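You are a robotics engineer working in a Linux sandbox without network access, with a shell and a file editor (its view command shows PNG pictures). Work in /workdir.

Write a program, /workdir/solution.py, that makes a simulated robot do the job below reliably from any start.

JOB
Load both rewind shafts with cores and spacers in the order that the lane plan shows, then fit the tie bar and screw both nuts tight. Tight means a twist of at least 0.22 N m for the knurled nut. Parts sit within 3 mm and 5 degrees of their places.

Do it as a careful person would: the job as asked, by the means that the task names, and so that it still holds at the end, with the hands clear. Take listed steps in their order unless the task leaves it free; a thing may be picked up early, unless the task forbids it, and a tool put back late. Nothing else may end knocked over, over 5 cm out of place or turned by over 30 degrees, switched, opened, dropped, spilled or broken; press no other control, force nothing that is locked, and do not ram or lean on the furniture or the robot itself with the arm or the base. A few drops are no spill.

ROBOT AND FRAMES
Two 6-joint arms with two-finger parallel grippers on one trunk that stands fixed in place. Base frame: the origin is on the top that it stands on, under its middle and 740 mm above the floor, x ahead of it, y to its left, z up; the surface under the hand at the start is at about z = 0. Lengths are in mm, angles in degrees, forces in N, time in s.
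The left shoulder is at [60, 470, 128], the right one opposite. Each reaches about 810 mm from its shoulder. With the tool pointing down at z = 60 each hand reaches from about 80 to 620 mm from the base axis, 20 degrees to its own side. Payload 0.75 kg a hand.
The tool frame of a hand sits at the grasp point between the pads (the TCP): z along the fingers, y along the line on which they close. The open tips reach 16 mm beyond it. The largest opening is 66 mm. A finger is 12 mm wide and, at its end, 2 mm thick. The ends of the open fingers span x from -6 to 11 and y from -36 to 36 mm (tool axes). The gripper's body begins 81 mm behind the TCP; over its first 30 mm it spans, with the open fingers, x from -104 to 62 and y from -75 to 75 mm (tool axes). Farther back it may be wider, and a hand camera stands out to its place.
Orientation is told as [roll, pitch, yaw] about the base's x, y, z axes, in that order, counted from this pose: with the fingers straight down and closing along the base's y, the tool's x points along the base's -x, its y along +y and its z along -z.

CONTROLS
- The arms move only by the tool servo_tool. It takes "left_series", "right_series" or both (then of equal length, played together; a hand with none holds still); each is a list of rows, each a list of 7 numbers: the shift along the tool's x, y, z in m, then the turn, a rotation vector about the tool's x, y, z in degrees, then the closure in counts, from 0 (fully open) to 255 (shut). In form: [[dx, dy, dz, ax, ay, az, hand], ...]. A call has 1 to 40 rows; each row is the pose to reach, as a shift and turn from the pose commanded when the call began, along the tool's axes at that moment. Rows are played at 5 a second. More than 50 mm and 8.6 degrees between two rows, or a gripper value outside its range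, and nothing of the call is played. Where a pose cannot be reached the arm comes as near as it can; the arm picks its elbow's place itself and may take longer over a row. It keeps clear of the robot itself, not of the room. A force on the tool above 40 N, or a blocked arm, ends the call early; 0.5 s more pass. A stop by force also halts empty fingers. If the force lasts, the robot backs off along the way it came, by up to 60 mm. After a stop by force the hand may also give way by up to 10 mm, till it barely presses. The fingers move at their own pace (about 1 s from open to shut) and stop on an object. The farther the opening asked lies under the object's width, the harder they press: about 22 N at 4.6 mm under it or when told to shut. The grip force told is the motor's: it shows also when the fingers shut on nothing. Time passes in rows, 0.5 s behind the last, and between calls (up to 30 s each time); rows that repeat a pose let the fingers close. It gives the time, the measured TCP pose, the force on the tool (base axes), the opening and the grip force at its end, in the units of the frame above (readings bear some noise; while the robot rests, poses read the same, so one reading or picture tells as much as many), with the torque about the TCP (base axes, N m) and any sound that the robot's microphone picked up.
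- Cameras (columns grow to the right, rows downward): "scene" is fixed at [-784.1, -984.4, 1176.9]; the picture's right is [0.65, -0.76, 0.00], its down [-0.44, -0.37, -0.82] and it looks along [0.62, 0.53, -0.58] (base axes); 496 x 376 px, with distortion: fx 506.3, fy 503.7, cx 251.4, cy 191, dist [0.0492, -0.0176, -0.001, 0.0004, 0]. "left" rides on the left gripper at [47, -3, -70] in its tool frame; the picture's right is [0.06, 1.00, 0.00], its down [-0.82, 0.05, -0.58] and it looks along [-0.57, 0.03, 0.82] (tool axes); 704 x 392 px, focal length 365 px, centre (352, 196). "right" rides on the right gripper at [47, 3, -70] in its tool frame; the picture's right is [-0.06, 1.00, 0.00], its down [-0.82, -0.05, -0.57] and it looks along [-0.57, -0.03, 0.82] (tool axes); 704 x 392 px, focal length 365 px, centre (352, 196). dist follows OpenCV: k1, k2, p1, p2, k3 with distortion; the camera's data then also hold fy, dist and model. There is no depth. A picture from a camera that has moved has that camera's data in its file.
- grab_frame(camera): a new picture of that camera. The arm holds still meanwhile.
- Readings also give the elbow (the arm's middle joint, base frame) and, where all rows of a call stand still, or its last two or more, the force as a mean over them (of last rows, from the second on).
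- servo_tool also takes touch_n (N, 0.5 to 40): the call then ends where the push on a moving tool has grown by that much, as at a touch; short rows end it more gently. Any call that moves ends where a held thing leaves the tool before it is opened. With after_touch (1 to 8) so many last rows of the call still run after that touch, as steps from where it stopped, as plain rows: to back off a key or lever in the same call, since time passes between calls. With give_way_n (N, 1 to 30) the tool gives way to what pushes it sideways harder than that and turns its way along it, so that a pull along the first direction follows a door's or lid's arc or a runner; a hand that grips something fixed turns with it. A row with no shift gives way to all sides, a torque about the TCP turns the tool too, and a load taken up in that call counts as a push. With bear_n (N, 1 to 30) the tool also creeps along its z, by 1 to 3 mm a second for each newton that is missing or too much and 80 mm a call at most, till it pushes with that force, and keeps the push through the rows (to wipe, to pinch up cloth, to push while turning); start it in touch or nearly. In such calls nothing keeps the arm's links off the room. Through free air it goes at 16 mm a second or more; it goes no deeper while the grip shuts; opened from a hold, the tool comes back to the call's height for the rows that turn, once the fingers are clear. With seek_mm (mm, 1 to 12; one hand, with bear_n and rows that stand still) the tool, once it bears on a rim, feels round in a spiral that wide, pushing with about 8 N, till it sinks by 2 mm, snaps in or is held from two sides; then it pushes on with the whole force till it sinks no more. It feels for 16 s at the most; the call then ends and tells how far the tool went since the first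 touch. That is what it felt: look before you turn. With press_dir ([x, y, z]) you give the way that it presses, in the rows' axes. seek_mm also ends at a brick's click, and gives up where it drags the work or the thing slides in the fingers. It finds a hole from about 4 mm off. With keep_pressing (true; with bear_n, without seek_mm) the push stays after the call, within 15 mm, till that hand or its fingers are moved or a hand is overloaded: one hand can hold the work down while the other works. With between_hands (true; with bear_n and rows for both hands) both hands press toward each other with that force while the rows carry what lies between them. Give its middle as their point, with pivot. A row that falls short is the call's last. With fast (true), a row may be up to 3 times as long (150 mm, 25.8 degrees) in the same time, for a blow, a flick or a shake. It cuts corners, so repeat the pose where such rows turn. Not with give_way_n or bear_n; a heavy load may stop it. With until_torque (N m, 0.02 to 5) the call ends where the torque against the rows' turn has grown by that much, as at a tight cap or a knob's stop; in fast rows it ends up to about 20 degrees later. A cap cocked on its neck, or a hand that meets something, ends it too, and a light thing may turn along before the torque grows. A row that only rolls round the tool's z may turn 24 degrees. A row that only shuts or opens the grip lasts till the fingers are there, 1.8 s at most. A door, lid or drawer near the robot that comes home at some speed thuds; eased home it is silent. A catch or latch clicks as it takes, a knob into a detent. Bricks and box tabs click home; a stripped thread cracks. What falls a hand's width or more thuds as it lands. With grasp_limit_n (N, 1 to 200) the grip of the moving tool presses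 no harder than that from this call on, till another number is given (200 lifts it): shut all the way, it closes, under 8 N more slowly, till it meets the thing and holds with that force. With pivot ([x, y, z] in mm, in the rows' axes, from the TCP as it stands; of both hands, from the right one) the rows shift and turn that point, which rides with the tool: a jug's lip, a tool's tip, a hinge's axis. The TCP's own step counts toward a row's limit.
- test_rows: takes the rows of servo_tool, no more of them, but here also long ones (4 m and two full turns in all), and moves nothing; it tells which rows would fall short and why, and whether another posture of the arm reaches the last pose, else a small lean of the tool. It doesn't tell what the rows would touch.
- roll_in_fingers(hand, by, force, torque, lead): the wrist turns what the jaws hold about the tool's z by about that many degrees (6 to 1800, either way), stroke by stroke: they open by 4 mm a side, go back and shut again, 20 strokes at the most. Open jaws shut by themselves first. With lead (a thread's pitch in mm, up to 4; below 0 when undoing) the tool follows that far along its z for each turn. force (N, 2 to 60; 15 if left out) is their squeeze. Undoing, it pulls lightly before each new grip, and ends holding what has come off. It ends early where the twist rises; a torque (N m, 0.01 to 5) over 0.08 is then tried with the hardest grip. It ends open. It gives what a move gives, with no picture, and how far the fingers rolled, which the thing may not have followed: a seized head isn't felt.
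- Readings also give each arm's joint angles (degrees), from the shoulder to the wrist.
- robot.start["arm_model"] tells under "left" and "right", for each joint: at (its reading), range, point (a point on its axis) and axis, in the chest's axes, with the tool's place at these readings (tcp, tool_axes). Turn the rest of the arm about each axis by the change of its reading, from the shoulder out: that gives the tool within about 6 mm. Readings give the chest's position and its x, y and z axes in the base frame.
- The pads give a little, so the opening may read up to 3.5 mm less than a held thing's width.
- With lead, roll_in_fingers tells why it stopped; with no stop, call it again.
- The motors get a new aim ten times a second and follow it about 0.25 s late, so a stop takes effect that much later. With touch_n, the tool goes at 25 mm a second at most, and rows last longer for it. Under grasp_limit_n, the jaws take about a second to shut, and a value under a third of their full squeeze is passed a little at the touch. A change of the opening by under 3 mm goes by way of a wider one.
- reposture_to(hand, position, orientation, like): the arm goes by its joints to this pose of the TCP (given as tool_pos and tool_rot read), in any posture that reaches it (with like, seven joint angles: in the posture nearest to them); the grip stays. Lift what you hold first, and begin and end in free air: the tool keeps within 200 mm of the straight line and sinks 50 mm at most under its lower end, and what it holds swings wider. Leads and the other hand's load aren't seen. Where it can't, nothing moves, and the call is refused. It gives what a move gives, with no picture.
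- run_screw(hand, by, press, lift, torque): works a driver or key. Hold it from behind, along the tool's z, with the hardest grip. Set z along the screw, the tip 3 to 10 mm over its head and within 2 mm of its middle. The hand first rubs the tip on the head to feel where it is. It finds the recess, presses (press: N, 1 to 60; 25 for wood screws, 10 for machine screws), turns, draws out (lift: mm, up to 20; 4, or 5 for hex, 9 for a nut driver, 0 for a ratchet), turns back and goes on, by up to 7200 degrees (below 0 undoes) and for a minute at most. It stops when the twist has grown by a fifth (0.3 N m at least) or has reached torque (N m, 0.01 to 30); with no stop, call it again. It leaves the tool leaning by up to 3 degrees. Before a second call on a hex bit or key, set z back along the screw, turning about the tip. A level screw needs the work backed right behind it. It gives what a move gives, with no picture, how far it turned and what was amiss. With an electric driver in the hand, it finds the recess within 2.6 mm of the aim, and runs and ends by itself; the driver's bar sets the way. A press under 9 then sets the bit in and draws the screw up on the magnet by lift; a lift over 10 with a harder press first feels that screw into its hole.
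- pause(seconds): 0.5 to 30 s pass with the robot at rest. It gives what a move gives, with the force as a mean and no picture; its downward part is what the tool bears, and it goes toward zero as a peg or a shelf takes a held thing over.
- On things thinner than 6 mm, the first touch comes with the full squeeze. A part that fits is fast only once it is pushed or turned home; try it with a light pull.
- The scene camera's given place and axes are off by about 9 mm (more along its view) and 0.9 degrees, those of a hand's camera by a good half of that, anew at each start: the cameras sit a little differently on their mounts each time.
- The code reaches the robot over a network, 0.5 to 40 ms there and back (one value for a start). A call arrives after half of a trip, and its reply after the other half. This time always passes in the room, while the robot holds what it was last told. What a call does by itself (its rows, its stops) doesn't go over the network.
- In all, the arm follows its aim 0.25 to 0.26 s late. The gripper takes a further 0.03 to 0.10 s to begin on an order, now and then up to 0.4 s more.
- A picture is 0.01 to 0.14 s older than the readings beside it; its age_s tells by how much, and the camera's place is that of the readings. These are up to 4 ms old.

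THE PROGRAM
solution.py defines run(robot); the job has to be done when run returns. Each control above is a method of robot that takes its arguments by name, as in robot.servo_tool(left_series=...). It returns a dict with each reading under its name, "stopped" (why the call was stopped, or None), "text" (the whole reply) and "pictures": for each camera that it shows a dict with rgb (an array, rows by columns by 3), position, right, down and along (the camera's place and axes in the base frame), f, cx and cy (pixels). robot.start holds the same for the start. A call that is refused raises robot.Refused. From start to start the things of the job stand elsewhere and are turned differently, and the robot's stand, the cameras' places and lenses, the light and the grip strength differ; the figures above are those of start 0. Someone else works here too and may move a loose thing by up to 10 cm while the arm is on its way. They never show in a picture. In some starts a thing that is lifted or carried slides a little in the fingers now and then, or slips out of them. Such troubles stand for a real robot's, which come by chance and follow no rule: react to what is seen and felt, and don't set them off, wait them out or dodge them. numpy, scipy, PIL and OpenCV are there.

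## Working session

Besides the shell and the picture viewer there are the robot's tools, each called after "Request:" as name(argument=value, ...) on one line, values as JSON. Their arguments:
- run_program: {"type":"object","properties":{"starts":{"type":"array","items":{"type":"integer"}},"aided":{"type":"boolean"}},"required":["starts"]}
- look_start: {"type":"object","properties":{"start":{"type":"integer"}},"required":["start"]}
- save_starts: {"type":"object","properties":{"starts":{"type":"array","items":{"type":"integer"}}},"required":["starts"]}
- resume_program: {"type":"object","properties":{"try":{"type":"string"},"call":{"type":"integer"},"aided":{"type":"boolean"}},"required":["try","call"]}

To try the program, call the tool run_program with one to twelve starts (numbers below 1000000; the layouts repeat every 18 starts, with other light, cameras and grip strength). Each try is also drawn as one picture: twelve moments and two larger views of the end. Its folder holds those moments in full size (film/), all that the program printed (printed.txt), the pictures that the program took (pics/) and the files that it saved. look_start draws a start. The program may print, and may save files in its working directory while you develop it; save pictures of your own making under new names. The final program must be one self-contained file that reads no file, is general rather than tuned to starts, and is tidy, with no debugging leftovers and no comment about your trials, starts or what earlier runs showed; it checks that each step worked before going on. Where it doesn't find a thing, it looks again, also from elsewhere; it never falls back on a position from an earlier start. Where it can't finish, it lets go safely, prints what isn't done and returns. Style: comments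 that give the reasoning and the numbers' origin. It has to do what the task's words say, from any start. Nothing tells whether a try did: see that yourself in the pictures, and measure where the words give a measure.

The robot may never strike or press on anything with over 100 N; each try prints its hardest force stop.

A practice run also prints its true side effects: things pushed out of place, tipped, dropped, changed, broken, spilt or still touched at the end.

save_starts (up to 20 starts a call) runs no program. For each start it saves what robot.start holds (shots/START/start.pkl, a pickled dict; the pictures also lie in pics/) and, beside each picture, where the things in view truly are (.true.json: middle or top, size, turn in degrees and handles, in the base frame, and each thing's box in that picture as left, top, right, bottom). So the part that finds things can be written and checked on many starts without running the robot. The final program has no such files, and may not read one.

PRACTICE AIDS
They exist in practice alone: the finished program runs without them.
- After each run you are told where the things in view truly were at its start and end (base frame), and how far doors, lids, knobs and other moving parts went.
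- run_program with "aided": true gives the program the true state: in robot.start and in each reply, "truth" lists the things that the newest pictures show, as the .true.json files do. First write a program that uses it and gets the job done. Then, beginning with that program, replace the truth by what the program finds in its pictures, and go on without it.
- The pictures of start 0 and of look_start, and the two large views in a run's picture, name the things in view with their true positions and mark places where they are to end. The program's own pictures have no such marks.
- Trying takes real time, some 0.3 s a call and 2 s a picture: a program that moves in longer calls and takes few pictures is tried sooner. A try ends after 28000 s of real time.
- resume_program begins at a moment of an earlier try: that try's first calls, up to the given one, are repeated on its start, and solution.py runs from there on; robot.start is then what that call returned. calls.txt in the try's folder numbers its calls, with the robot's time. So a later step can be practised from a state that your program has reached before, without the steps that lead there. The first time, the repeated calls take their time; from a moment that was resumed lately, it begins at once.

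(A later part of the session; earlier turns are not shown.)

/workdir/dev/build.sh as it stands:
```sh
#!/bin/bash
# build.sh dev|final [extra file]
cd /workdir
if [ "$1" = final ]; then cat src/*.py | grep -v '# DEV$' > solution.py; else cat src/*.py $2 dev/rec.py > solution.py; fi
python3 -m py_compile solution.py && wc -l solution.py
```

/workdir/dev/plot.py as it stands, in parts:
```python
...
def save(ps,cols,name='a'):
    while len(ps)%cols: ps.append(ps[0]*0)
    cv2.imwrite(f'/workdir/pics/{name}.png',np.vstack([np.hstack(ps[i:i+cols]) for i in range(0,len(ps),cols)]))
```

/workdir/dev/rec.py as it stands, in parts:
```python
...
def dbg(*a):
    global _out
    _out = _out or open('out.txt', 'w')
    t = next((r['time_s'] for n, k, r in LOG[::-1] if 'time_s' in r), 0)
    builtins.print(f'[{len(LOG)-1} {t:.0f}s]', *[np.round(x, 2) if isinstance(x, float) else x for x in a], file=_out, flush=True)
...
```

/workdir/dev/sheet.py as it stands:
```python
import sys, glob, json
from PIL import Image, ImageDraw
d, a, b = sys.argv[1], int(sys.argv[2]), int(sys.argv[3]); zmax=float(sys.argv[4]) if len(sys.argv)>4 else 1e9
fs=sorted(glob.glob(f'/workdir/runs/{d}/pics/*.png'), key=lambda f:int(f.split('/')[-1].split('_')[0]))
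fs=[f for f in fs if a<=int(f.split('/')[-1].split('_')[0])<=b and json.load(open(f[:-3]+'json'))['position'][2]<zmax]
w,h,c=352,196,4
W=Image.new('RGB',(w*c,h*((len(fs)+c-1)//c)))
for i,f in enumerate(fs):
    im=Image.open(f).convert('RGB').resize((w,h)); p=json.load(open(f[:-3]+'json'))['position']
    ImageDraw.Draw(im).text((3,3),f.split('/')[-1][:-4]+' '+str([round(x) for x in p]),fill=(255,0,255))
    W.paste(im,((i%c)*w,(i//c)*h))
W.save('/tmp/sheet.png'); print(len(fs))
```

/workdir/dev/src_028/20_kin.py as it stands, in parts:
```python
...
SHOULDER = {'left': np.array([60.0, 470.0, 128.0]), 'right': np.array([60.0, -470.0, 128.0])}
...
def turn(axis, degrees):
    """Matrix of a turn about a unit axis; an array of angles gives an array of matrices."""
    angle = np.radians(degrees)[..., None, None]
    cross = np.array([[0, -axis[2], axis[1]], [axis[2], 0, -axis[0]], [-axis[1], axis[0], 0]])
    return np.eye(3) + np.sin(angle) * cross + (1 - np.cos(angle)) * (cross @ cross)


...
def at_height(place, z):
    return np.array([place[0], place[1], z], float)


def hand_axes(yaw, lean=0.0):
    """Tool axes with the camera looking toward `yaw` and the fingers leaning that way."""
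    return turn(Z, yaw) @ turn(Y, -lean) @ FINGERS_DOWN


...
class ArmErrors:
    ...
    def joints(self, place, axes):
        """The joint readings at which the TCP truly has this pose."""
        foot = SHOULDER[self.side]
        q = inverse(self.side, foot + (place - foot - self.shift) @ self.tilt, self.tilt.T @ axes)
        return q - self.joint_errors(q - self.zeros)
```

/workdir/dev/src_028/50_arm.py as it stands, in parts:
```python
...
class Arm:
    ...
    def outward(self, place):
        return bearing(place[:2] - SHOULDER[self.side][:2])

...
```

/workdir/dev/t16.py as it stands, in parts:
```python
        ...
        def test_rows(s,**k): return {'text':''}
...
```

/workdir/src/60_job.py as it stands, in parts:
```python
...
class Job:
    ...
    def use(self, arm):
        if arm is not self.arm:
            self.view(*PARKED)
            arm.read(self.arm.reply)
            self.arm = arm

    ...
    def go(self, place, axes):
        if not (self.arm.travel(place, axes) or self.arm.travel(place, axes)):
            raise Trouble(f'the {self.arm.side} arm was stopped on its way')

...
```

```bash
cd /workdir; python3 - <<'E'
import pickle
for d,idx in (('051_start301',(525,526,546,571,574,583,632)),('051_start1219',(503,510,608))):
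    L=pickle.load(open(f'runs/{d}/log.pkl','rb'))
    for i in idx:
        for j in (i,i+1):
            n,k,r=L[j]
            if n=='test_rows': print(d,j,r['text'].replace('\n',' | ')[:400])
E
sed -n 402,480p runs/051_start1219/out.txt | cut -c1-150 | head -70;  python3 dev/sheet.py 051_start301 570 760
```

```text
051_start301 526 left hand would fall short: row 1 (row 1: the arm would meet the robot's body; short by 110.0 mm and 12.0 degrees; another posture of the arm reaches the last pose)
051_start301 526 left hand would fall short: row 1 (row 1: the arm would meet the robot's body; short by 110.0 mm and 12.0 degrees; another posture of the arm reaches the last pose)
051_start301 527 left hand would fall short: row 1 (row 1: the arm would meet the robot's body; short by 110.0 mm and 13.0 degrees; another posture of the arm reaches the last pose)
051_start301 546 left hand would fall short: row 1 (row 1: the arm would meet the robot's body; short by 112.0 mm and 9.0 degrees; another posture of the arm reaches the last pose)
051_start301 547 left hand would fall short: row 1 (row 1: the arm would meet the robot's body; short by 110.0 mm and 12.0 degrees; another posture of the arm reaches the last pose)
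051_start301 571 left hand would fall short: row 1 (row 1: the arm would meet the robot's body; short by 116.0 mm and 22.0 degrees; another posture of the arm reaches the last pose)
051_start301 572 left hand would fall short: row 1 (row 1: the arm would meet the robot's body; short by 112.0 mm and 6.0 degrees; no clear posture reaches the last pose from here; it does with the tool turned by [9.0, 12.0, -1.0] degrees about the base axes)
051_start301 574 left hand would fall short: row 1 (row 1: the arm would meet the robot's body; short by 115.0 mm and 22.0 degrees; another posture of the arm reaches the last pose)
051_start301 575 left hand would fall short: row 1 (row 1: joint 6 at its end (1 is at the shoulder); short by 41.0 mm and 18.0 degrees; no clear posture reaches the last pose from here; it does with the tool turned by [10.0, -8.0, -8.0] degrees about the base axes)
051_start301 584 left hand would fall short: row 1 (row 1: the arm would meet the robot's body; short by 95.0 mm and 14.0 degrees; another posture of the arm reaches the last pose)
051_start301 632 left hand would fall short: row 1 (row 1: the arm would meet the robot's body; short by 94.0 mm and 23.0 degrees; no clear posture reaches the last pose from here; it does with the tool turned by [9.0, 12.0, -1.0] degrees about the base axes)
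051_start301 633 left hand would fall short: row 1 (row 1: the arm would meet the robot's body; short by 93.0 mm and 37.0 degrees; no clear posture reaches the last pose from here; it does with the tool turned by [10.0, -8.0, -8.0] degrees about the base axes)
051_start1219 503 every row is in reach
051_start1219 510 left hand would fall short: row 1 (row 1: the arm would meet the robot's body; short by 94.0 mm and 14.0 degrees; another posture of the arm reaches the last pose)
051_start1219 511 left hand would fall short: row 1 (row 1: the arm would meet the robot's body; short by 93.0 mm and 13.0 degrees; another posture of the arm reaches the last pose)
051_start1219 608 left hand would fall short: row 1 (row 1: the arm would meet the robot's body; short by 107.0 mm and 11.0 degrees; another posture of the arm reaches the last pose)
051_start1219 609 left hand would fall short: row 1 (row 1: the arm would meet the robot's body; short by 107.0 mm and 12.0 degrees; another posture of the arm reaches the last pose)
[611 1042s] plan nut 14.36 [ 95.18 342.1 ] left -70 -20 None
[612 1042s] plan nut 14.38 [ 95.18 342.1 ] left -80 -20 None
[613 1042s] plan nut 14.41 [ 95.18 342.1 ] left -75 -24 None
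[614 1042s] plan nut 14.74 [ 95.18 342.1 ] left -65 -16 None
[615 1042s] plan nut 14.76 [ 95.18 342.1 ] left -85 -16 None
[616 1042s] plan nut 14.84 [ 95.18 342.1 ] left -70 -24 None
[617 1042s] plan nut 14.85 [ 95.18 342.1 ] left -80 -24 None
[618 1042s] plan nut 15.21 [ 95.18 342.1 ] left -65 -20 None
[619 1042s] plan nut 15.22 [ 95.18 342.1 ] left -85 -20 None
[620 1042s] plan nut 15.66 [ 95.18 342.1 ] left -85 -24 None
[621 1042s] plan nut 15.67 [ 95.18 342.1 ] left -65 -24 None
[622 1042s] plan nut 16.17 [ 95.18 342.1 ] left -60 -16 None
[623 1042s] plan nut 16.23 [ 95.18 342.1 ] left -90 -16 None
[624 1042s] plan nut 16.63 [ 95.18 342.1 ] left -60 -20 None
[625 1042s] plan nut 16.66 [ 95.18 342.1 ] left -90 -20 None
[626 1042s] plan nut 17.06 [ 95.18 342.1 ] left -60 -24 None
[627 1042s] plan nut 17.07 [ 95.18 342.1 ] left -90 -24 None
[628 1042s] plan nut 18.37 [ 95.18 342.1 ] left -75 -12 None
[629 1042s] plan nut 18.64 [ 95.18 342.1 ] left -55 -16 None
[630 1042s] plan nut 18.74 [ 95.18 342.1 ] left -55 -20 None
[631 1042s] plan nut 18.82 [ 95.18 342.1 ] left -95 -20 None
[632 1042s] plan nut 18.83 [ 95.18 342.1 ] left -95 -16 None
[633 1042s] plan nut 18.91 [ 95.18 342.1 ] left -70 -12 None
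[634 1042s] plan nut 19.0 [ 95.18 342.1 ] left -80 -12 None
[635 1042s] plan nut 19.15 [ 95.18 342.1 ] left -55 -24 None
[636 1042s] plan nut 19.23 [ 95.18 342.1 ] left -95 -24 None
[637 1042s] plan nut 19.46 [ 95.18 342.1 ] left -95 -12 None
[638 1042s] plan nut 19.58 [ 95.18 342.1 ] left -55 -12 None
[639 1042s] plan nut 19.67 [ 95.18 342.1 ] left -85 -12 None
[640 1042s] plan nut 19.71 [ 95.18 342.1 ] left -65 -12 None
[641 1042s] plan nut 19.75 [ 95.18 342.1 ] left -90 -12 None
[642 1042s] plan nut 19.95 [ 95.18 342.1 ] left -60 -12 None
[643 1042s] plan nut 21.55 [ 95.18 342.1 ] left -50 -20 None
[644 1042s] plan nut 21.74 [ 95.18 342.1 ] left -100 -20 None
[645 1042s] plan nut 21.92 [ 95.18 342.1 ] left -50 -24 None
[646 1042s] plan nut 22.11 [ 95.18 342.1 ] left -100 -24 None
[647 1042s] plan nut 22.23 [ 95.18 342.1 ] left -50 -16 None
[648 1042s] plan nut 22.56 [ 95.18 342.1 ] left -100 -16 None
[649 1042s] plan nut 23.13 [ 95.18 342.1 ] left -50 -12 None
[650 1042s] plan nut 23.54 [ 95.18 342.1 ] left -100 -12 None
[651 1042s] plan nut 25.38 [ 95.18 342.1 ] left -45 -24 None
[652 1042s] plan nut 25.67 [ 95.18 342.1 ] left -105 -24 None
[653 1042s] plan nut 25.68 [ 95.18 342.1 ] left -45 -20 None
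[654 1042s] plan nut 26.12 [ 95.18 342.1 ] left -105 -20 None
[655 1042s] plan nut 27.82 [ 95.18 342.1 ] left 135 32 None
[661 1056s]   settle 0 [ 19.91 -20.03  16.6   -0.22   0.28  -0.12] [ 0.36  0.45 -0.21  0.15 -0.04  0.32] 136.0
[662 1058s]   settle 1 [ 0.15 -1.64 -0.04  0.06  0.09  0.25] [ 0.37  0.64 -0.39  0.25 -0.    0.41] 142.0
[662 1058s]   settle 0 [ 0.15 -1.64 18.96  0.06  0.09  0.25] [ 0.37  0.64 -0.39  0.25 -0.    0.41] 142.0
[663 1059s]   settle 1 [-0.26 -0.87  0.65 -0.14  0.15  0.07] [ 0.36  0.6  -0.46  0.37  0.09  0.34] 143.0
[664 1061s]   settle 2 [-0.06  0.32  0.08  0.04 -0.16  0.15] [ 0.37  0.56 -0.43  0.34  0.08  0.49] 143.0
[665 1063s] gripped 34.6 31.7 [-1.34  0.32 12.05]
[666 1063s] put down [180. -25.   0.] -60
[670 1074s] fit nut [ 1.75 -0.01 -1.69  0.69 -0.  ] 0.93
[670 1074s]   settle 0 [ 3.11 -4.69 27.28  0.82  0.24 -0.  ] [ 0.09  0.8  -0.69  0.18  0.55  0.32] 103.0
[671 1076s]   settle 1 [ 0.71  0.65  0.52  0.08  0.07 -0.14] [-0.02  0.72 -0.67  0.54  0.56 -0.17] 107.0
[672 1076s] fit nut [ 0.44  0.02 -0.21 -0.38  0.01] 0.95
[673 1078s] lowered 0.0 [-0.22 -0.5   0.61] 34.6 [([180.0, -29.0, 9.0], 1)]
[676 1084s] plan nut 2.05 [179.44 -24.31] right 75 0 60.53
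[681 1098s]   settle 0 [-0.18 -4.93 15.04 -0.07  0.14 -0.28] [ 0.18  0.24 -0.34  0.19  0.4   0.3 ] 89.0
[682 1099s]   settle 1 [ 0.36 -0.02 -0.74 -0.23 -0.05 -0.01] [ 0.18  0.36 -0.46  0.12  0.52  0.33] 88.0
[682 1099s]   settle 0 [ 0.36 -0.02 18.26 -0.23 -0.05 -0.01] [ 0.18  0.36 -0.46  0.12  0.52  0.33] 88.0
[683 1101s]   settle 1 [ 0.05  0.42  0.31  0.08 -0.07  0.22] [ 0.2   0.35 -0.48  0.09  0.5   0.23] 90.0
[684 1103s] gripped 33.9 32.4 [ 0.15 -0.74 11.93]
[686 1107s] fit nut [ 0.78 -0.02 -2.29  2.91  0.02] 0.86
[686 1107s]   settle 0 [ 3.54  4.07 30.52  0.2  -0.1  -0.04] [ 0.13  0.49 -0.64  0.1   0.38  0.19] 39.0
[687 1109s]   settle 1 [-0.88 -0.62 -0.35 -0.   -0.05 -0.04] [ 0.17  0.3  -0.27  0.07  0.18  0.25] 51.0
[688 1110s]   settle 2 [ 0.01  0.32  1.77  0.34 -0.26 -0.04] [ 0.2   0.28 -0.45  0.03  0.29  0.3 ] 51.0
[689 1110s] fit nut [ 0.15  0.02 -0.29 -0.66 -0.  ] 0.77
[690 1113s] lowered 138.5 [-0.3   0.19  4.62] 33.9 [([314.0, -28.0, 153.0], 0)]
[692 1118s] lowered 151.12 [-0.18  0.15 -8.33] 33.9 [([314.0, -28.0, 152.0], 0)]
31
```

View /tmp/sheet.png

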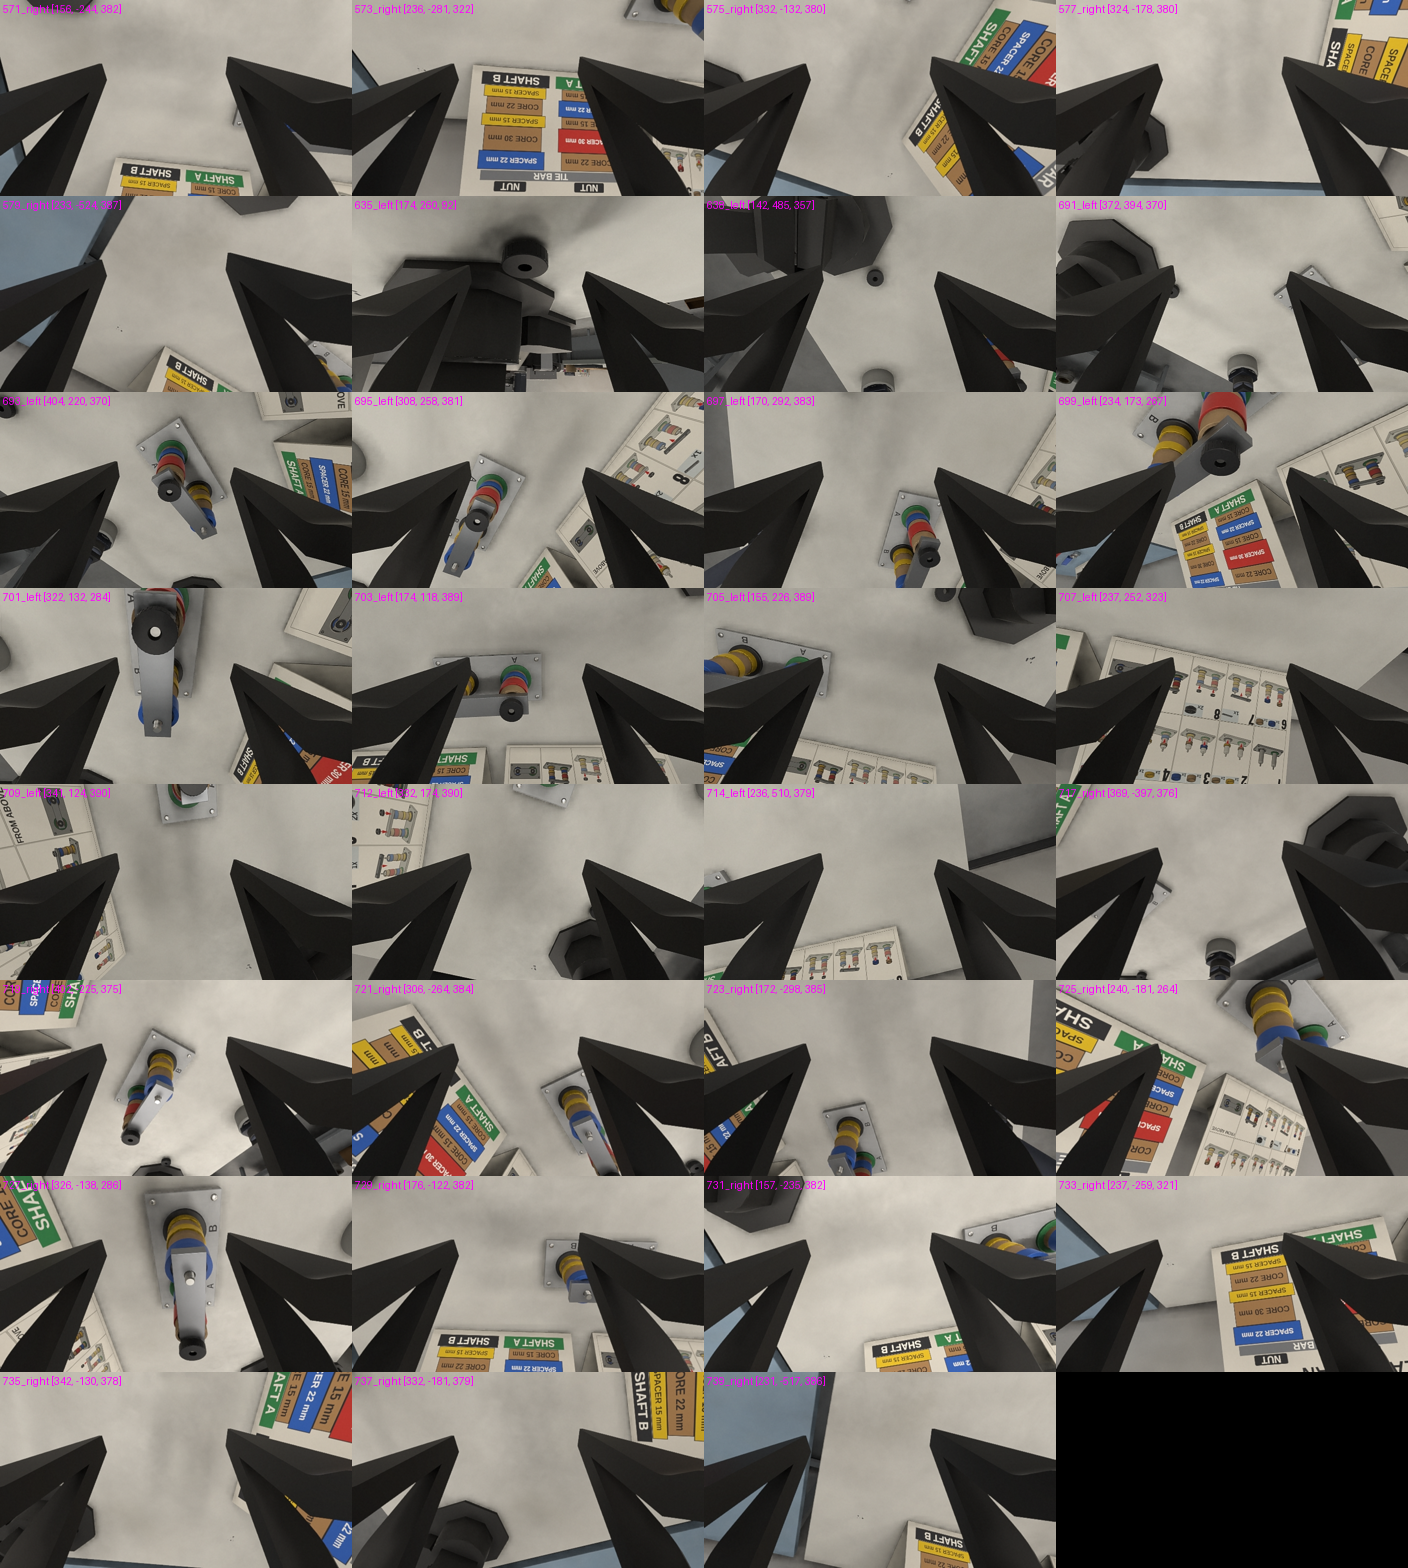

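```bash
cd /workdir; python3 dev/sheet.py 051_start300 195 290; ls runs/051_start300/film
```

```text
39
00_0s.png
01_22s.png
02_46s.png
03_69s.png
04_102s.png
05_129s.png
06_163s.png
07_203s.png
08_264s.png
09_334s.png
10_421s.png
11_517s.png
```

View /tmp/sheet.png

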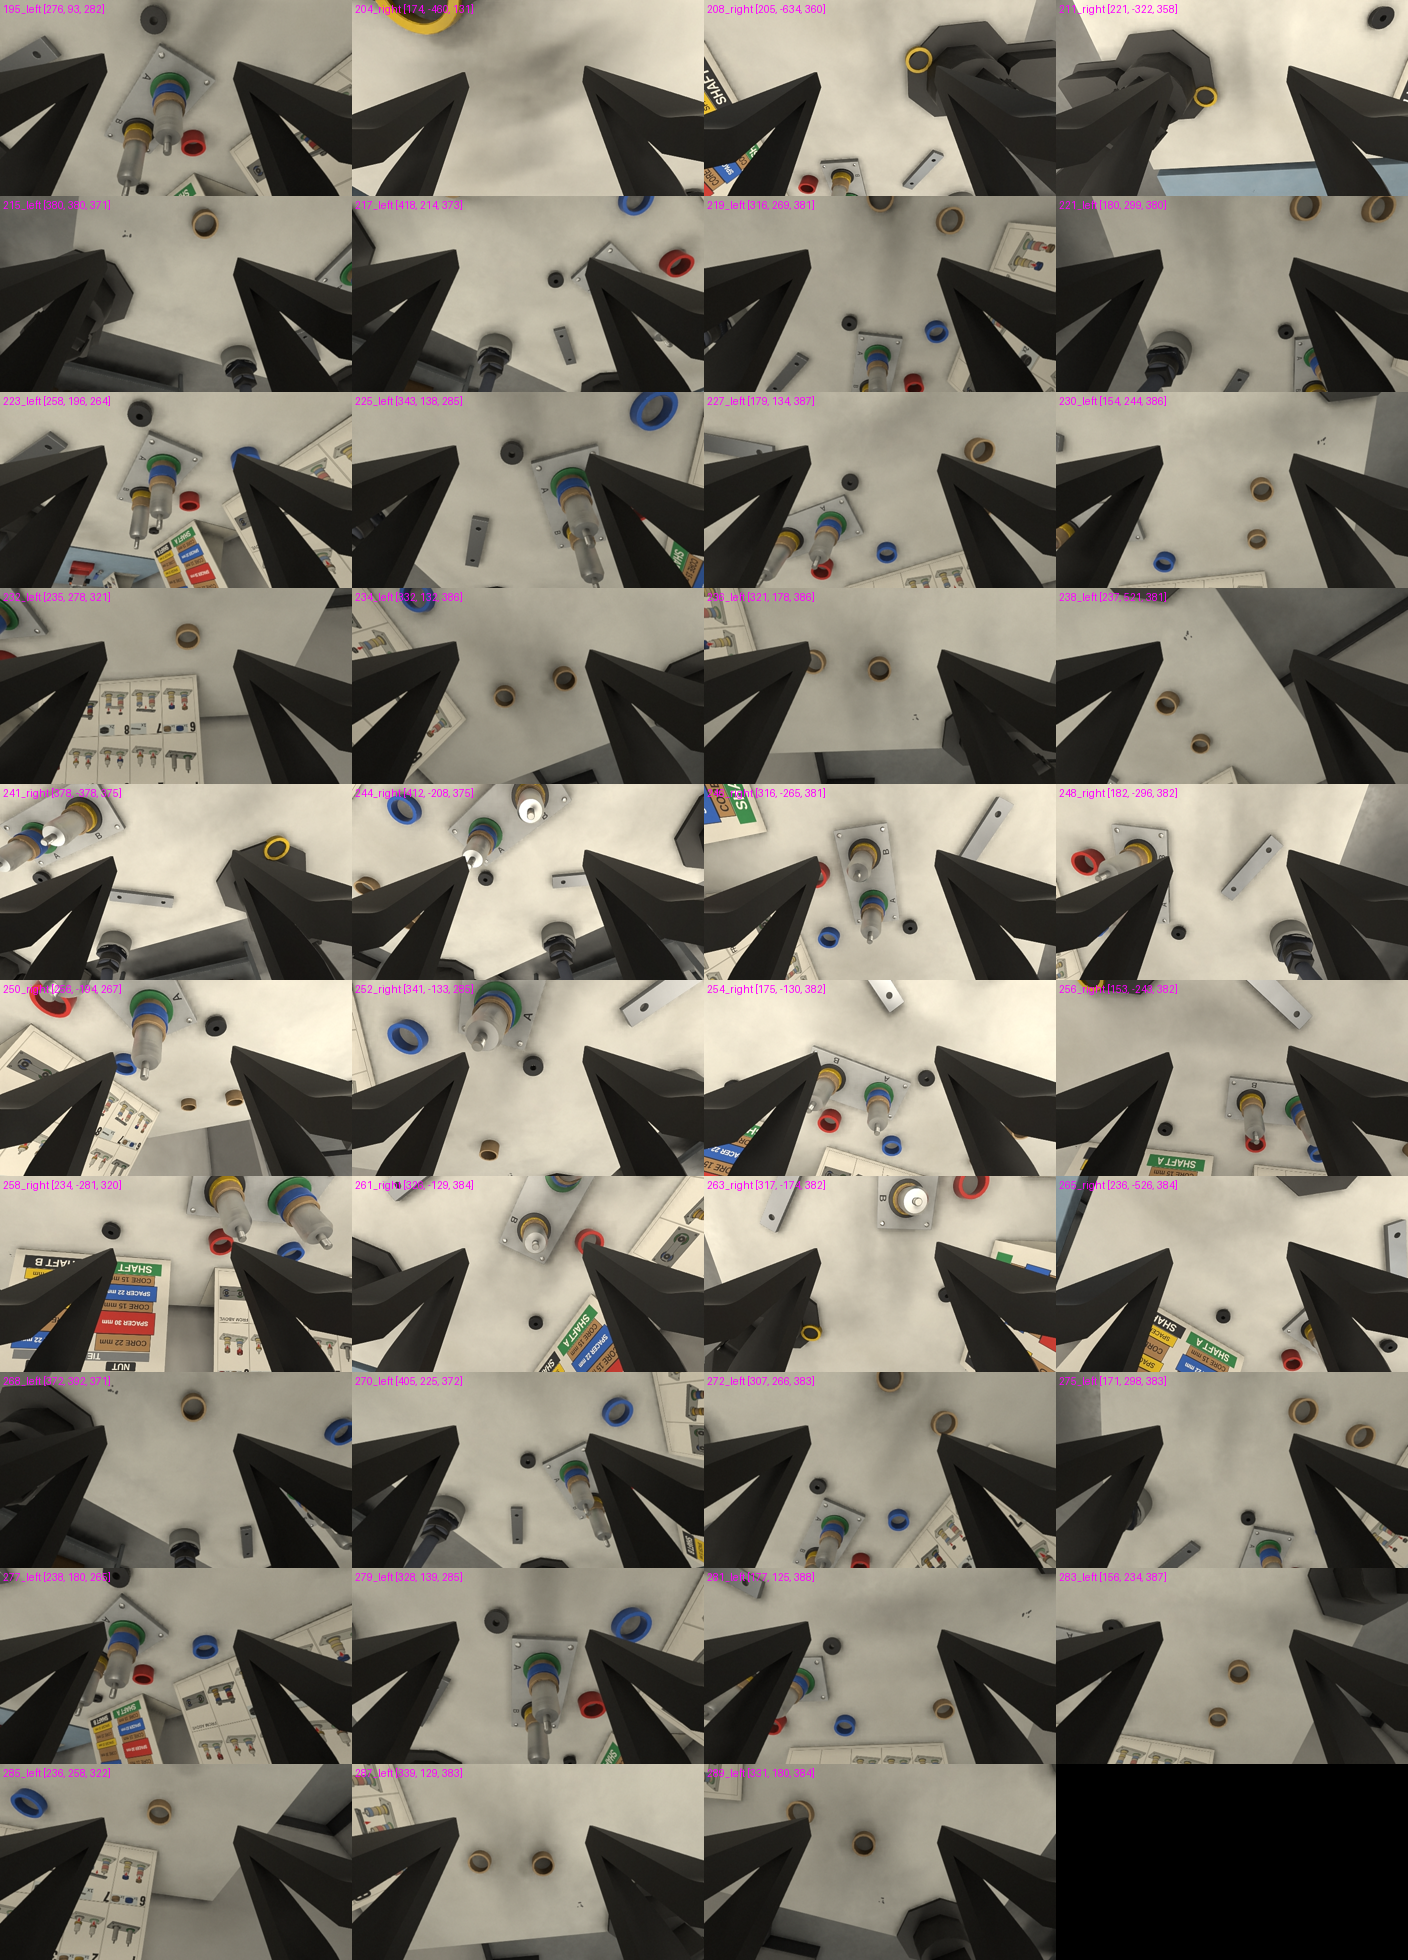

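```bash
cd /workdir; cat dev/resume.py; cat dev/_probe.py | head -30; python3 - <<'E'
import pickle
L=pickle.load(open(f'runs/051_start300/log.pkl','rb'))
last=None
for j,(n,k,r) in enumerate(L):
    for t in r.get('truth',[]):
        if 'narrow' in t['name'] or '15' in t['name']:
            if t['centre'][1]<-400 and str(t['centre'])!=last: print(j,t); last=str(t['centre'])
for j in range(160,166):
    n,k,r=L[j]
    if n=='test_rows': print(j,r['text'])
E
ls runs/051_start300/*.pkl; sed -n 155,175p runs/051_start300/calls.txt | cut -c1-150
```

```text
#!/usr/bin/env python3
"""resume.py state.pkl body.py -> builds solution.py whose run() restores the state and runs the body (def body(job))"""
import sys, pickle, base64, zlib, os
raw=open(sys.argv[1],'rb').read()
open('/workdir/dev/_extra.py','w').write(open(sys.argv[2]).read()+f'''
def run(robot):
    import base64, zlib
    S = pickle.loads(zlib.decompress(base64.b64decode({base64.b64encode(zlib.compress(raw))!r})))
    fake = dict(position=np.zeros(3), right=X, down=Y, along=Z)
    robot.start = dict(robot.start, pictures={{side: fake for side in SIDES}})
    job = Job(robot); restore(job, S); body(job)
''')
os.system('/workdir/dev/build.sh dev dev/_extra.py'); print('call', pickle.loads(raw)['call'])

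def run(robot):
    fake = dict(position=np.zeros(3), right=X, down=Y, along=Z)
    robot.start = dict(robot.start, pictures={side: fake for side in SIDES})
    job = Job(robot); job.arm = job.arms[0]
    job.view(200, 0, 215, 0, 15)
    r = robot.grab_frame(camera='left')
    for t in r.get('truth', []): print(t['name'], t['centre'], t.get('tilt'))
0 {'name': 'narrow spacer', 'centre': [213.0, -479.0, 8.0], 'size': [52.0, 52.0, 15.0], 'yaw': -95.0, 'tilt': 0, 'foot_top_z': [0.0, 15.0]}
168 {'name': 'narrow spacer', 'centre': [140.0, -513.0, 8.0], 'size': [52.0, 52.0, 15.0], 'yaw': -94.0, 'tilt': 0, 'foot_top_z': [0.0, 15.0]}
161 right hand would fall short: row 1 (row 1: the arm would meet the robot's body; short by 31.0 mm and 1.0 degrees; no clear posture reaches the last pose from here; it does with the tool turned by [-16.0, 25.0, 0.0] degrees about the base axes)
162 right hand would fall short: row 1 (row 1: the arm would meet the robot's body; short by 25.0 mm and 5.0 degrees; no clear posture reaches the last pose from here; it does with the tool turned by [-25.0, 16.0, 0.0] degrees about the base axes)
163 right hand would fall short: row 1 (row 1: the arm would meet the robot's body; short by 12.0 mm and 2.0 degrees; no clear posture reaches the last pose from here; it does with the tool turned by [-4.0, 14.0, 1.0] degrees about the base axes)
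164 right hand would fall short: row 1 (row 1: the arm would meet the robot's body; short by 22.0 mm and 1.0 degrees; no clear posture reaches the last pose from here; it does with the tool turned by [-7.0, 13.0, 0.0] degrees about the base axes)
165 every row is in reach
runs/051_start300/log.pkl
runs/051_start300/state0.pkl
runs/051_start300/state1.pkl
runs/051_start300/state2.pkl
runs/051_start300/state3.pkl
runs/051_start300/state4.pkl
runs/051_start300/state5.pkl
155 305.9 s grab_frame
156 309.0 s servo_tool
157 311.9 s servo_tool
158 313.8 s servo_tool
159 316.6 s servo_tool
160 316.6 s grab_frame
161 320.7 s test_rows
162 320.7 s test_rows
163 320.7 s test_rows
164 320.7 s test_rows
165 320.7 s test_rows
166 324.9 s servo_tool
167 327.7 s servo_tool
168 330.2 s servo_tool
169 330.2 s grab_frame
170 333.6 s servo_tool
171 336.3 s servo_tool
172 336.3 s grab_frame
173 339.9 s servo_tool
174 343.2 s servo_tool
175 343.2 s grab_frame
```

```bash
cd /workdir; cat > dev/_body.py <<'E'
def body(job):
    job.use(job.arms[1]); arm = job.arm
    sh = SHOULDER['right']
    for ang, rad in ((-28, 91), (-28, 110), (-28, 130), (40, 110), (40,130)):
        p = at_height(sh + rad * turn(Z, ang) @ X, 9)
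        out = arm.outward(p)
        job.go(at_height(sh + 250 * turn(Z, ang) @ X, 200), hand_axes(out + 0, -10))
        for dy in (0, 30, 180):
            res = []
            for lean in ((-20, -28, -36, -44, -52, -60) if dy < 90 else (20, 28, 36, 44, 52, 60)):
                axes = hand_axes(out + dy - (15 if dy == 180 else 0), lean)
                qs = [arm.joints(p - 120 * axes[:, 2], axes), arm.joints(p, axes)]
                rows = [[*row, arm.closure] for row in arm.rows(qs).tolist()]
                t = job.robot.test_rows(right_series=rows)['text']
                dbg(ang, rad, dy, lean, qs[1].round(), t[28:230])
E
python3 dev/resume.py runs/051_start300/state5.pkl dev/_body.py
```

```text
1577 solution.py
call 160
```

Request:
resume_program(try="051_start300", call=160, aided=true)

```text
start 300: the program ran to its end; ended at 331 s after 96 calls; force stops 0; side effects: none; picture: runs/052_start300/film.png
truly, at the start (base frame, mm): narrow core middle [184.0, -11.0, 8.0], turned 62.0 degrees; narrow spacer middle [213.0, -479.0, 8.0], turned -95.0 degrees; medium spacer middle [124.0, -310.0, 11.0], turned -75.0 degrees; medium core middle [454.0, 272.0, 11.0], turned 171.0 degrees; narrow core middle [378.0, 117.0, 8.0], turned -69.0 degrees; narrow spacer middle [442.0, -301.0, 8.0], turned -161.0 degrees; wide spacer middle [477.0, -149.0, 15.0], turned -109.0 degrees; wide core middle [318.0, 290.0, 15.0], turned 58.0 degrees; medium core middle [268.0, -255.0, 11.0], turned 177.0 degrees; medium spacer middle [495.0, 26.0, 11.0], turned 76.0 degrees; tie bar middle [129.0, -171.0, 6.0], turned -122.0 degrees; knurled nut middle [285.0, 21.0, 9.0], turned 17.0 degrees; knurled nut middle [475.0, -384.0, 9.0], turned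 136.0 degrees; leaflet middle [667.0, 76.0, 133.0], turned -90.0 degrees
truly, at the end (base frame, mm): narrow core middle [364.0, -62.0, 27.0], turned 35.0 degrees; narrow spacer middle [213.0, -479.0, 8.0], turned -95.0 degrees; medium spacer middle [364.0, -62.0, 46.0], turned -88.0 degrees; medium core middle [454.0, 272.0, 11.0], turned 171.0 degrees; narrow core middle [364.0, -62.0, 64.0], turned -75.0 degrees; narrow spacer middle [364.0, -178.0, 28.0], turned -167.0 degrees; wide spacer middle [477.0, -149.0, 15.0], turned -109.0 degrees; wide core middle [318.0, 290.0, 15.0], turned 58.0 degrees; medium core middle [364.0, -178.0, 46.0], turned -152.0 degrees; medium spacer middle [495.0, 26.0, 11.0], turned 76.0 degrees; tie bar middle [129.0, -171.0, 6.0], turned -122.0 degrees; knurled nut middle [285.0, 21.0, 9.0], turned 17.0 degrees; knurled nut middle [475.0, -384.0, 9.0], turned 136.0 degrees; lane plan middle [652.0, -432.0, 133.0], turned -90.0 degrees
```

```bash
cd /workdir; sed -e "s/the arm would meet the robot's body/BODY/g; s/no clear posture reaches the last pose from here/NOPOST/; s/another posture of the arm reaches the last pose/OTHER/" runs/052_start300/out.txt | cut -c1-170
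```

```text
[3 324s] -28 91 0 -20 [-29. -18. 156.  -1.  62.  -2.]  row 2 (row 2: BODY; short by 82.0 mm and 0.0 degrees; NOPOST)
[4 324s] -28 91 0 -28 [-29. -10. 152.  -1.  65.  -2.]  row 2 (row 2: BODY; short by 60.0 mm and 0.0 degrees; NOPOST)
[5 324s] -28 91 0 -36 [-29.  -2. 148.  -1.  69.  -2.]  row 2 (row 2: BODY; short by 47.0 mm and 0.0 degrees; NOPOST)
[6 324s] -28 91 0 -44 [-29.   6. 144.  -1.  73.  -2.]  row 2 (row 2: BODY; short by 40.0 mm and 0.0 degrees; NOPOST; it does with the tool turned by [-4.0, 26.0, 15.0] de
[7 324s] -28 91 0 -52 [-29.  13. 140.  -1.  78.  -2.]  row 2 (row 2: BODY; short by 25.0 mm and 0.0 degrees; NOPOST; it does with the tool turned by [-1.0, 12.0, 8.0] deg
[8 324s] -28 91 0 -60 [-29.  20. 137.  -1.  82.  -2.] 
[9 324s] -28 91 30 -20 [-15. -20. 157.  -7.  61. -15.]  row 2 (row 2: BODY; short by 88.0 mm and 0.0 degrees; NOPOST)
[10 324s] -28 91 30 -28 [-13. -11. 153.  -8.  65. -11.]  row 2 (row 2: BODY; short by 86.0 mm and 0.0 degrees; NOPOST)
[11 324s] -28 91 30 -36 [-11.  -3. 149.  -8.  68.  -9.]  row 2 (row 2: BODY; short by 69.0 mm and 0.0 degrees; NOPOST)
[12 324s] -28 91 30 -44 [-10.   5. 146.  -9.  72.  -8.]  row 2 (row 2: BODY; short by 58.0 mm and 0.0 degrees; NOPOST)
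[13 324s] -28 91 30 -52 [ -9.  12. 142.  -9.  77.  -6.]  row 2 (row 2: BODY; short by 51.0 mm and 0.0 degrees; NOPOST)
[14 324s] -28 91 30 -60 [ -8.  19. 139.  -9.  81.  -5.]  row 2 (row 2: BODY; short by 45.0 mm and 0.0 degrees; NOPOST; it does with the tool turned by [-2.0, 30.0, 1.0] d
[15 324s] -28 91 180 20 [ -36.  -20.  157.    2.   63. -176.]  row 2 (row 2: BODY; short by 84.0 mm and 0.0 degrees; NOPOST)
[16 324s] -28 91 180 28 [ -37.  -12.  153.    3.   66. -177.]  row 2 (row 2: joint 6 at its end (1 is at the shoulder); short by 100.0 mm and 1.0 degrees; NOPOST)
[17 324s] -28 91 180 36 [ -37.   -4.  149.    3.   70. -178.]  row 2 (row 2: joint 6 at its end (1 is at the shoulder); short by 111.0 mm and 2.0 degrees; NOPOST)
[18 324s] -28 91 180 44 [ -38.    4.  145.    3.   74. -179.]  row 1, 2 (row 1: joint 6 at its end (1 is at the shoulder); short by 3.0 mm and 3.0 degrees; NOPOST)
[19 324s] -28 91 180 52 [ -38.   11.  142.    3.   78. -180.]  row 1, 2 (row 1: joint 6 at its end (1 is at the shoulder); short by 4.0 mm and 3.0 degrees; NOPOST)
[20 324s] -28 91 180 60 [ -39.   18.  138.    3.   83. -180.]  row 1, 2 (row 1: joint 6 at its end (1 is at the shoulder); short by 4.0 mm and 4.0 degrees; NOPOST; it doe
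[22 325s] -28 110 0 -20 [-29. -14. 152.  -1.  61.  -2.]  row 2 (row 2: BODY; short by 21.0 mm and 0.0 degrees; NOPOST; it does with the tool turned by [-4.0, 14.0, 3.0] d
[23 325s] -28 110 0 -28 [-29.  -6. 148.  -1.  65.  -2.] 
[24 325s] -28 110 0 -36 [-29.   1. 144.  -1.  70.  -2.] 
[25 325s] -28 110 0 -44 [-29.   8. 140.  -1.  75.  -2.] 
[26 325s] -28 110 0 -52 [-29.  15. 136.  -1.  80.  -2.] 
[27 325s] -28 110 0 -60 [-29.  22. 133.  -1.  85.  -2.] 
[28 325s] -28 110 30 -20 [-16. -16. 154.  -7.  60. -16.]  row 2 (row 2: BODY; short by 73.0 mm and 0.0 degrees; NOPOST)
[29 325s] -28 110 30 -28 [-14.  -8. 150.  -9.  65. -12.]  row 2 (row 2: BODY; short by 52.0 mm and 0.0 degrees; NOPOST)
[30 325s] -28 110 30 -36 [-12.  -0. 146.  -9.  69. -10.]  row 2 (row 2: BODY; short by 41.0 mm and 0.0 degrees; NOPOST)
[31 325s] -28 110 30 -44 [-11.   7. 142. -10.  74.  -9.]  row 2 (row 2: BODY; short by 35.0 mm and 0.0 degrees; NOPOST; it does with the tool turned by [-2.0, 30.0, 0.0] 
[32 325s] -28 110 30 -52 [-10.  14. 139. -10.  78.  -7.]  row 2 (row 2: BODY; short by 13.0 mm and 0.0 degrees; NOPOST; it does with the tool turned by [-1.0, 15.0, 0.0] 
[33 325s] -28 110 30 -60 [ -9.  21. 135. -10.  83.  -6.] 
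[34 325s] -28 110 180 20 [ -35.  -16.  154.    3.   62. -175.]  row 2 (row 2: BODY; short by 38.0 mm and 0.0 degrees; NOPOST)
[35 325s] -28 110 180 28 [ -36.   -9.  149.    3.   66. -177.]  row 2 (row 2: BODY; short by 30.0 mm and 1.0 degrees; NOPOST)
[36 325s] -28 110 180 36 [ -37.   -1.  145.    4.   71. -178.]  row 2 (row 2: joint 6 at its end (1 is at the shoulder); short by 100.0 mm and 1.0 degrees; NOPOST; it doe
[37 325s] -28 110 180 44 [ -37.    6.  141.    4.   75. -179.]  row 2 (row 2: joint 6 at its end (1 is at the shoulder); short by 111.0 mm and 2.0 degrees; NOPOST; it doe
[38 325s] -28 110 180 52 [ -38.   13.  138.    4.   80. -179.]  row 1, 2 (row 1: joint 6 at its end (1 is at the shoulder); short by 3.0 mm and 3.0 degrees; NOPOST; it do
[39 325s] -28 110 180 60 [ -38.   20.  134.    4.   85. -179.]  row 1, 2 (row 1: joint 6 at its end (1 is at the shoulder); short by 4.0 mm and 3.0 degrees; NOPOST; it do
[41 326s] -28 130 0 -20 [-29. -10. 149.  -1.  61.  -2.] 
[42 326s] -28 130 0 -28 [-29.  -3. 144.  -1.  66.  -2.] 
[43 326s] -28 130 0 -36 [-29.   4. 140.  -1.  71.  -2.] 
[44 326s] -28 130 0 -44 [-29.  11. 136.  -1.  77.  -2.] 
[45 326s] -28 130 0 -52 [-29.  17. 132.  -1.  82.  -2.] 
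[46 326s] -28 130 0 -60 [-29.  24. 128.  -1.  87.  -2.] 
[47 326s] -28 130 30 -20 [-18. -12. 150.  -8.  60. -16.]  row 2 (row 2: BODY; short by 14.0 mm and 0.0 degrees; NOPOST; it does with the tool turned by [9.0, 11.0, -4.0] 
[48 326s] -28 130 30 -28 [-15.  -5. 146.  -9.  65. -13.] 
[49 326s] -28 130 30 -36 [-14.   2. 142. -10.  70. -11.] 
[50 326s] -28 130 30 -44 [-12.   9. 138. -10.  75.  -9.] 
[51 326s] -28 130 30 -52 [-11.  16. 134. -11.  80.  -8.] 
[52 326s] -28 130 30 -60 [-11.  23. 131. -11.  85.  -7.] 
[53 326s] -28 130 180 20 [ -34.  -12.  150.    3.   61. -175.] 
[54 326s] -28 130 180 28 [ -35.   -5.  146.    4.   67. -176.] 
[55 326s] -28 130 180 36 [ -36.    2.  141.    4.   72. -177.]  row 2 (row 2: joint 6 at its end (1 is at the shoulder); short by 90.0 mm and 1.0 degrees; NOPOST; it does
[56 326s] -28 130 180 44 [ -37.    9.  137.    4.   77. -178.]  row 2 (row 2: joint 6 at its end (1 is at the shoulder); short by 101.0 mm and 2.0 degrees; NOPOST; it doe
[57 326s] -28 130 180 52 [ -37.   15.  133.    4.   82. -179.]  row 2 (row 2: joint 6 at its end (1 is at the shoulder); short by 111.0 mm and 2.0 degrees; NOPOST; it doe
[58 326s] -28 130 180 60 [ -37.   22.  130.    5.   87. -179.]  row 2 (row 2: joint 6 at its end (1 is at the shoulder); short by 111.0 mm and 3.0 degrees; NOPOST; it doe
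[60 330s] 40 110 0 -20 [ 40. -14. 153.  -0.  61.  -1.]  row 2 (row 2: BODY; short by 21.0 mm and 0.0 degrees; NOPOST; it does with the tool turned by [-10.0, 11.0, 0.0] d
[61 330s] 40 110 0 -28 [ 40.  -7. 148.  -0.  65.  -2.] 
[62 330s] 40 110 0 -36 [ 40.   1. 144.  -0.  70.  -2.] 
[63 330s] 40 110 0 -44 [ 40.   8. 140.  -0.  75.  -2.] 
[64 330s] 40 110 0 -52 [ 40.  15. 137.  -0.  80.  -2.] 
[65 330s] 40 110 0 -60 [ 40.  22. 133.  -0.  85.  -2.] 
[66 330s] 40 110 30 -20 [ 53. -16. 154.  -7.  61. -15.]  row 2 (row 2: BODY; short by 64.0 mm and 0.0 degrees; NOPOST)
[67 330s] 40 110 30 -28 [ 55.  -8. 150.  -8.  65. -12.]  row 2 (row 2: BODY; short by 47.0 mm and 0.0 degrees; NOPOST)
[68 330s] 40 110 30 -36 [ 57.  -0. 146.  -8.  69. -10.]  row 2 (row 2: BODY; short by 38.0 mm and 0.0 degrees; NOPOST)
[69 330s] 40 110 30 -44 [ 58.   7. 142.  -9.  74.  -8.]  row 2 (row 2: BODY; short by 25.0 mm and 0.0 degrees; NOPOST; it does with the tool turned by [-25.0, -8.0, 15.0]
[70 330s] 40 110 30 -52 [ 59.  14. 138.  -9.  78.  -7.] 
[71 330s] 40 110 30 -60 [ 59.  21. 135.  -9.  83.  -6.] 
[72 330s] 40 110 180 20 [  34.  -17.  154.    3.   62. -175.]  row 2 (row 2: BODY; short by 53.0 mm and 0.0 degrees; NOPOST)
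[73 330s] 40 110 180 28 [  33.   -9.  150.    4.   66. -176.]  row 2 (row 2: BODY; short by 39.0 mm and 0.0 degrees; NOPOST)
[74 330s] 40 110 180 36 [  32.   -1.  146.    4.   71. -177.]  row 2 (row 2: joint 6 at its end (1 is at the shoulder); short by 100.0 mm and 1.0 degrees; NOPOST)
[75 330s] 40 110 180 44 [  32.    6.  142.    4.   75. -178.]  row 2 (row 2: joint 6 at its end (1 is at the shoulder); short by 111.0 mm and 2.0 degrees; NOPOST; it does
[76 330s] 40 110 180 52 [  31.   13.  138.    5.   80. -179.]  row 2 (row 2: joint 6 at its end (1 is at the shoulder); short by 111.0 mm and 3.0 degrees; OTHER)
[77 330s] 40 110 180 60 [  31.   20.  134.    5.   85. -179.]  row 1, 2 (row 1: joint 6 at its end (1 is at the shoulder); short by 3.0 mm and 3.0 degrees; OTHER)
[79 331s] 40 130 0 -20 [ 40. -11. 149.  -0.  61.  -1.] 
[80 331s] 40 130 0 -28 [ 40.  -3. 145.  -0.  66.  -2.] 
[81 331s] 40 130 0 -36 [ 40.   4. 140.  -0.  71.  -2.] 
[82 331s] 40 130 0 -44 [ 40.  11. 136.  -0.  77.  -2.] 
[83 331s] 40 130 0 -52 [ 40.  17. 132.  -0.  82.  -2.] 
[84 331s] 40 130 0 -60 [ 40.  24. 129.  -0.  87.  -2.] 
[85 331s] 40 130 30 -20 [ 52. -12. 150.  -7.  60. -16.]  row 2 (row 2: BODY; short by 4.0 mm and 0.0 degrees; NOPOST; it does with the tool turned by [-13.0, -6.0, 4.0] d
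[86 331s] 40 130 30 -28 [ 54.  -4. 146.  -8.  65. -13.] 
[87 331s] 40 130 30 -36 [ 55.   3. 142.  -9.  70. -11.] 
[88 331s] 40 130 30 -44 [ 57.   9. 138. -10.  75.  -9.] 
[89 331s] 40 130 30 -52 [ 58.  16. 134. -10.  80.  -8.] 
[90 331s] 40 130 30 -60 [ 58.  23. 131. -10.  85.  -7.] 
[91 331s] 40 130 180 20 [  35.  -13.  150.    4.   61. -174.] 
[92 331s] 40 130 180 28 [  34.   -5.  146.    4.   66. -176.] 
[93 331s] 40 130 180 36 [  33.    2.  142.    5.   72. -177.]  row 2 (row 2: joint 6 at its end (1 is at the shoulder); short by 30.0 mm and 1.0 degrees; OTHER)
[94 331s] 40 130 180 44 [  32.    9.  138.    5.   77. -178.]  row 2 (row 2: joint 6 at its end (1 is at the shoulder); short by 100.0 mm and 1.0 degrees; OTHER)
[95 331s] 40 130 180 52 [  32.   15.  134.    5.   82. -178.]  row 2 (row 2: joint 6 at its end (1 is at the shoulder); short by 111.0 mm and 2.0 degrees; OTHER)
[96 331s] 40 130 180 60 [  31.   22.  130.    5.   87. -179.]  row 2 (row 2: joint 6 at its end (1 is at the shoulder); short by 111.0 mm and 3.0 degrees; OTHER)
[96 331s] real 18.45 cpu 0.5
```

```bash
cd /workdir; python3 - <<'E'
import pickle, numpy as np
from PIL import Image
ims=[]
for d,idx in (('051_start1219',(507,)),('051_start49',range(458,466)),('051_start1219',range(656,662)),('051_start301',(580,))):
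    L=pickle.load(open(f'runs/{d}/log.pkl','rb'))
    for j in idx:
        n,k,r=L[j]
        if n=='grab_frame': ims.append(r['pictures'][k['camera']]['rgb']); print(d,j)
Image.fromarray(np.vstack([np.hstack(ims[:2]),np.hstack(ims[2:4])])).save('/tmp/a.png')
E
```

```text
051_start1219 507
051_start49 462
051_start1219 661
051_start301 580
```

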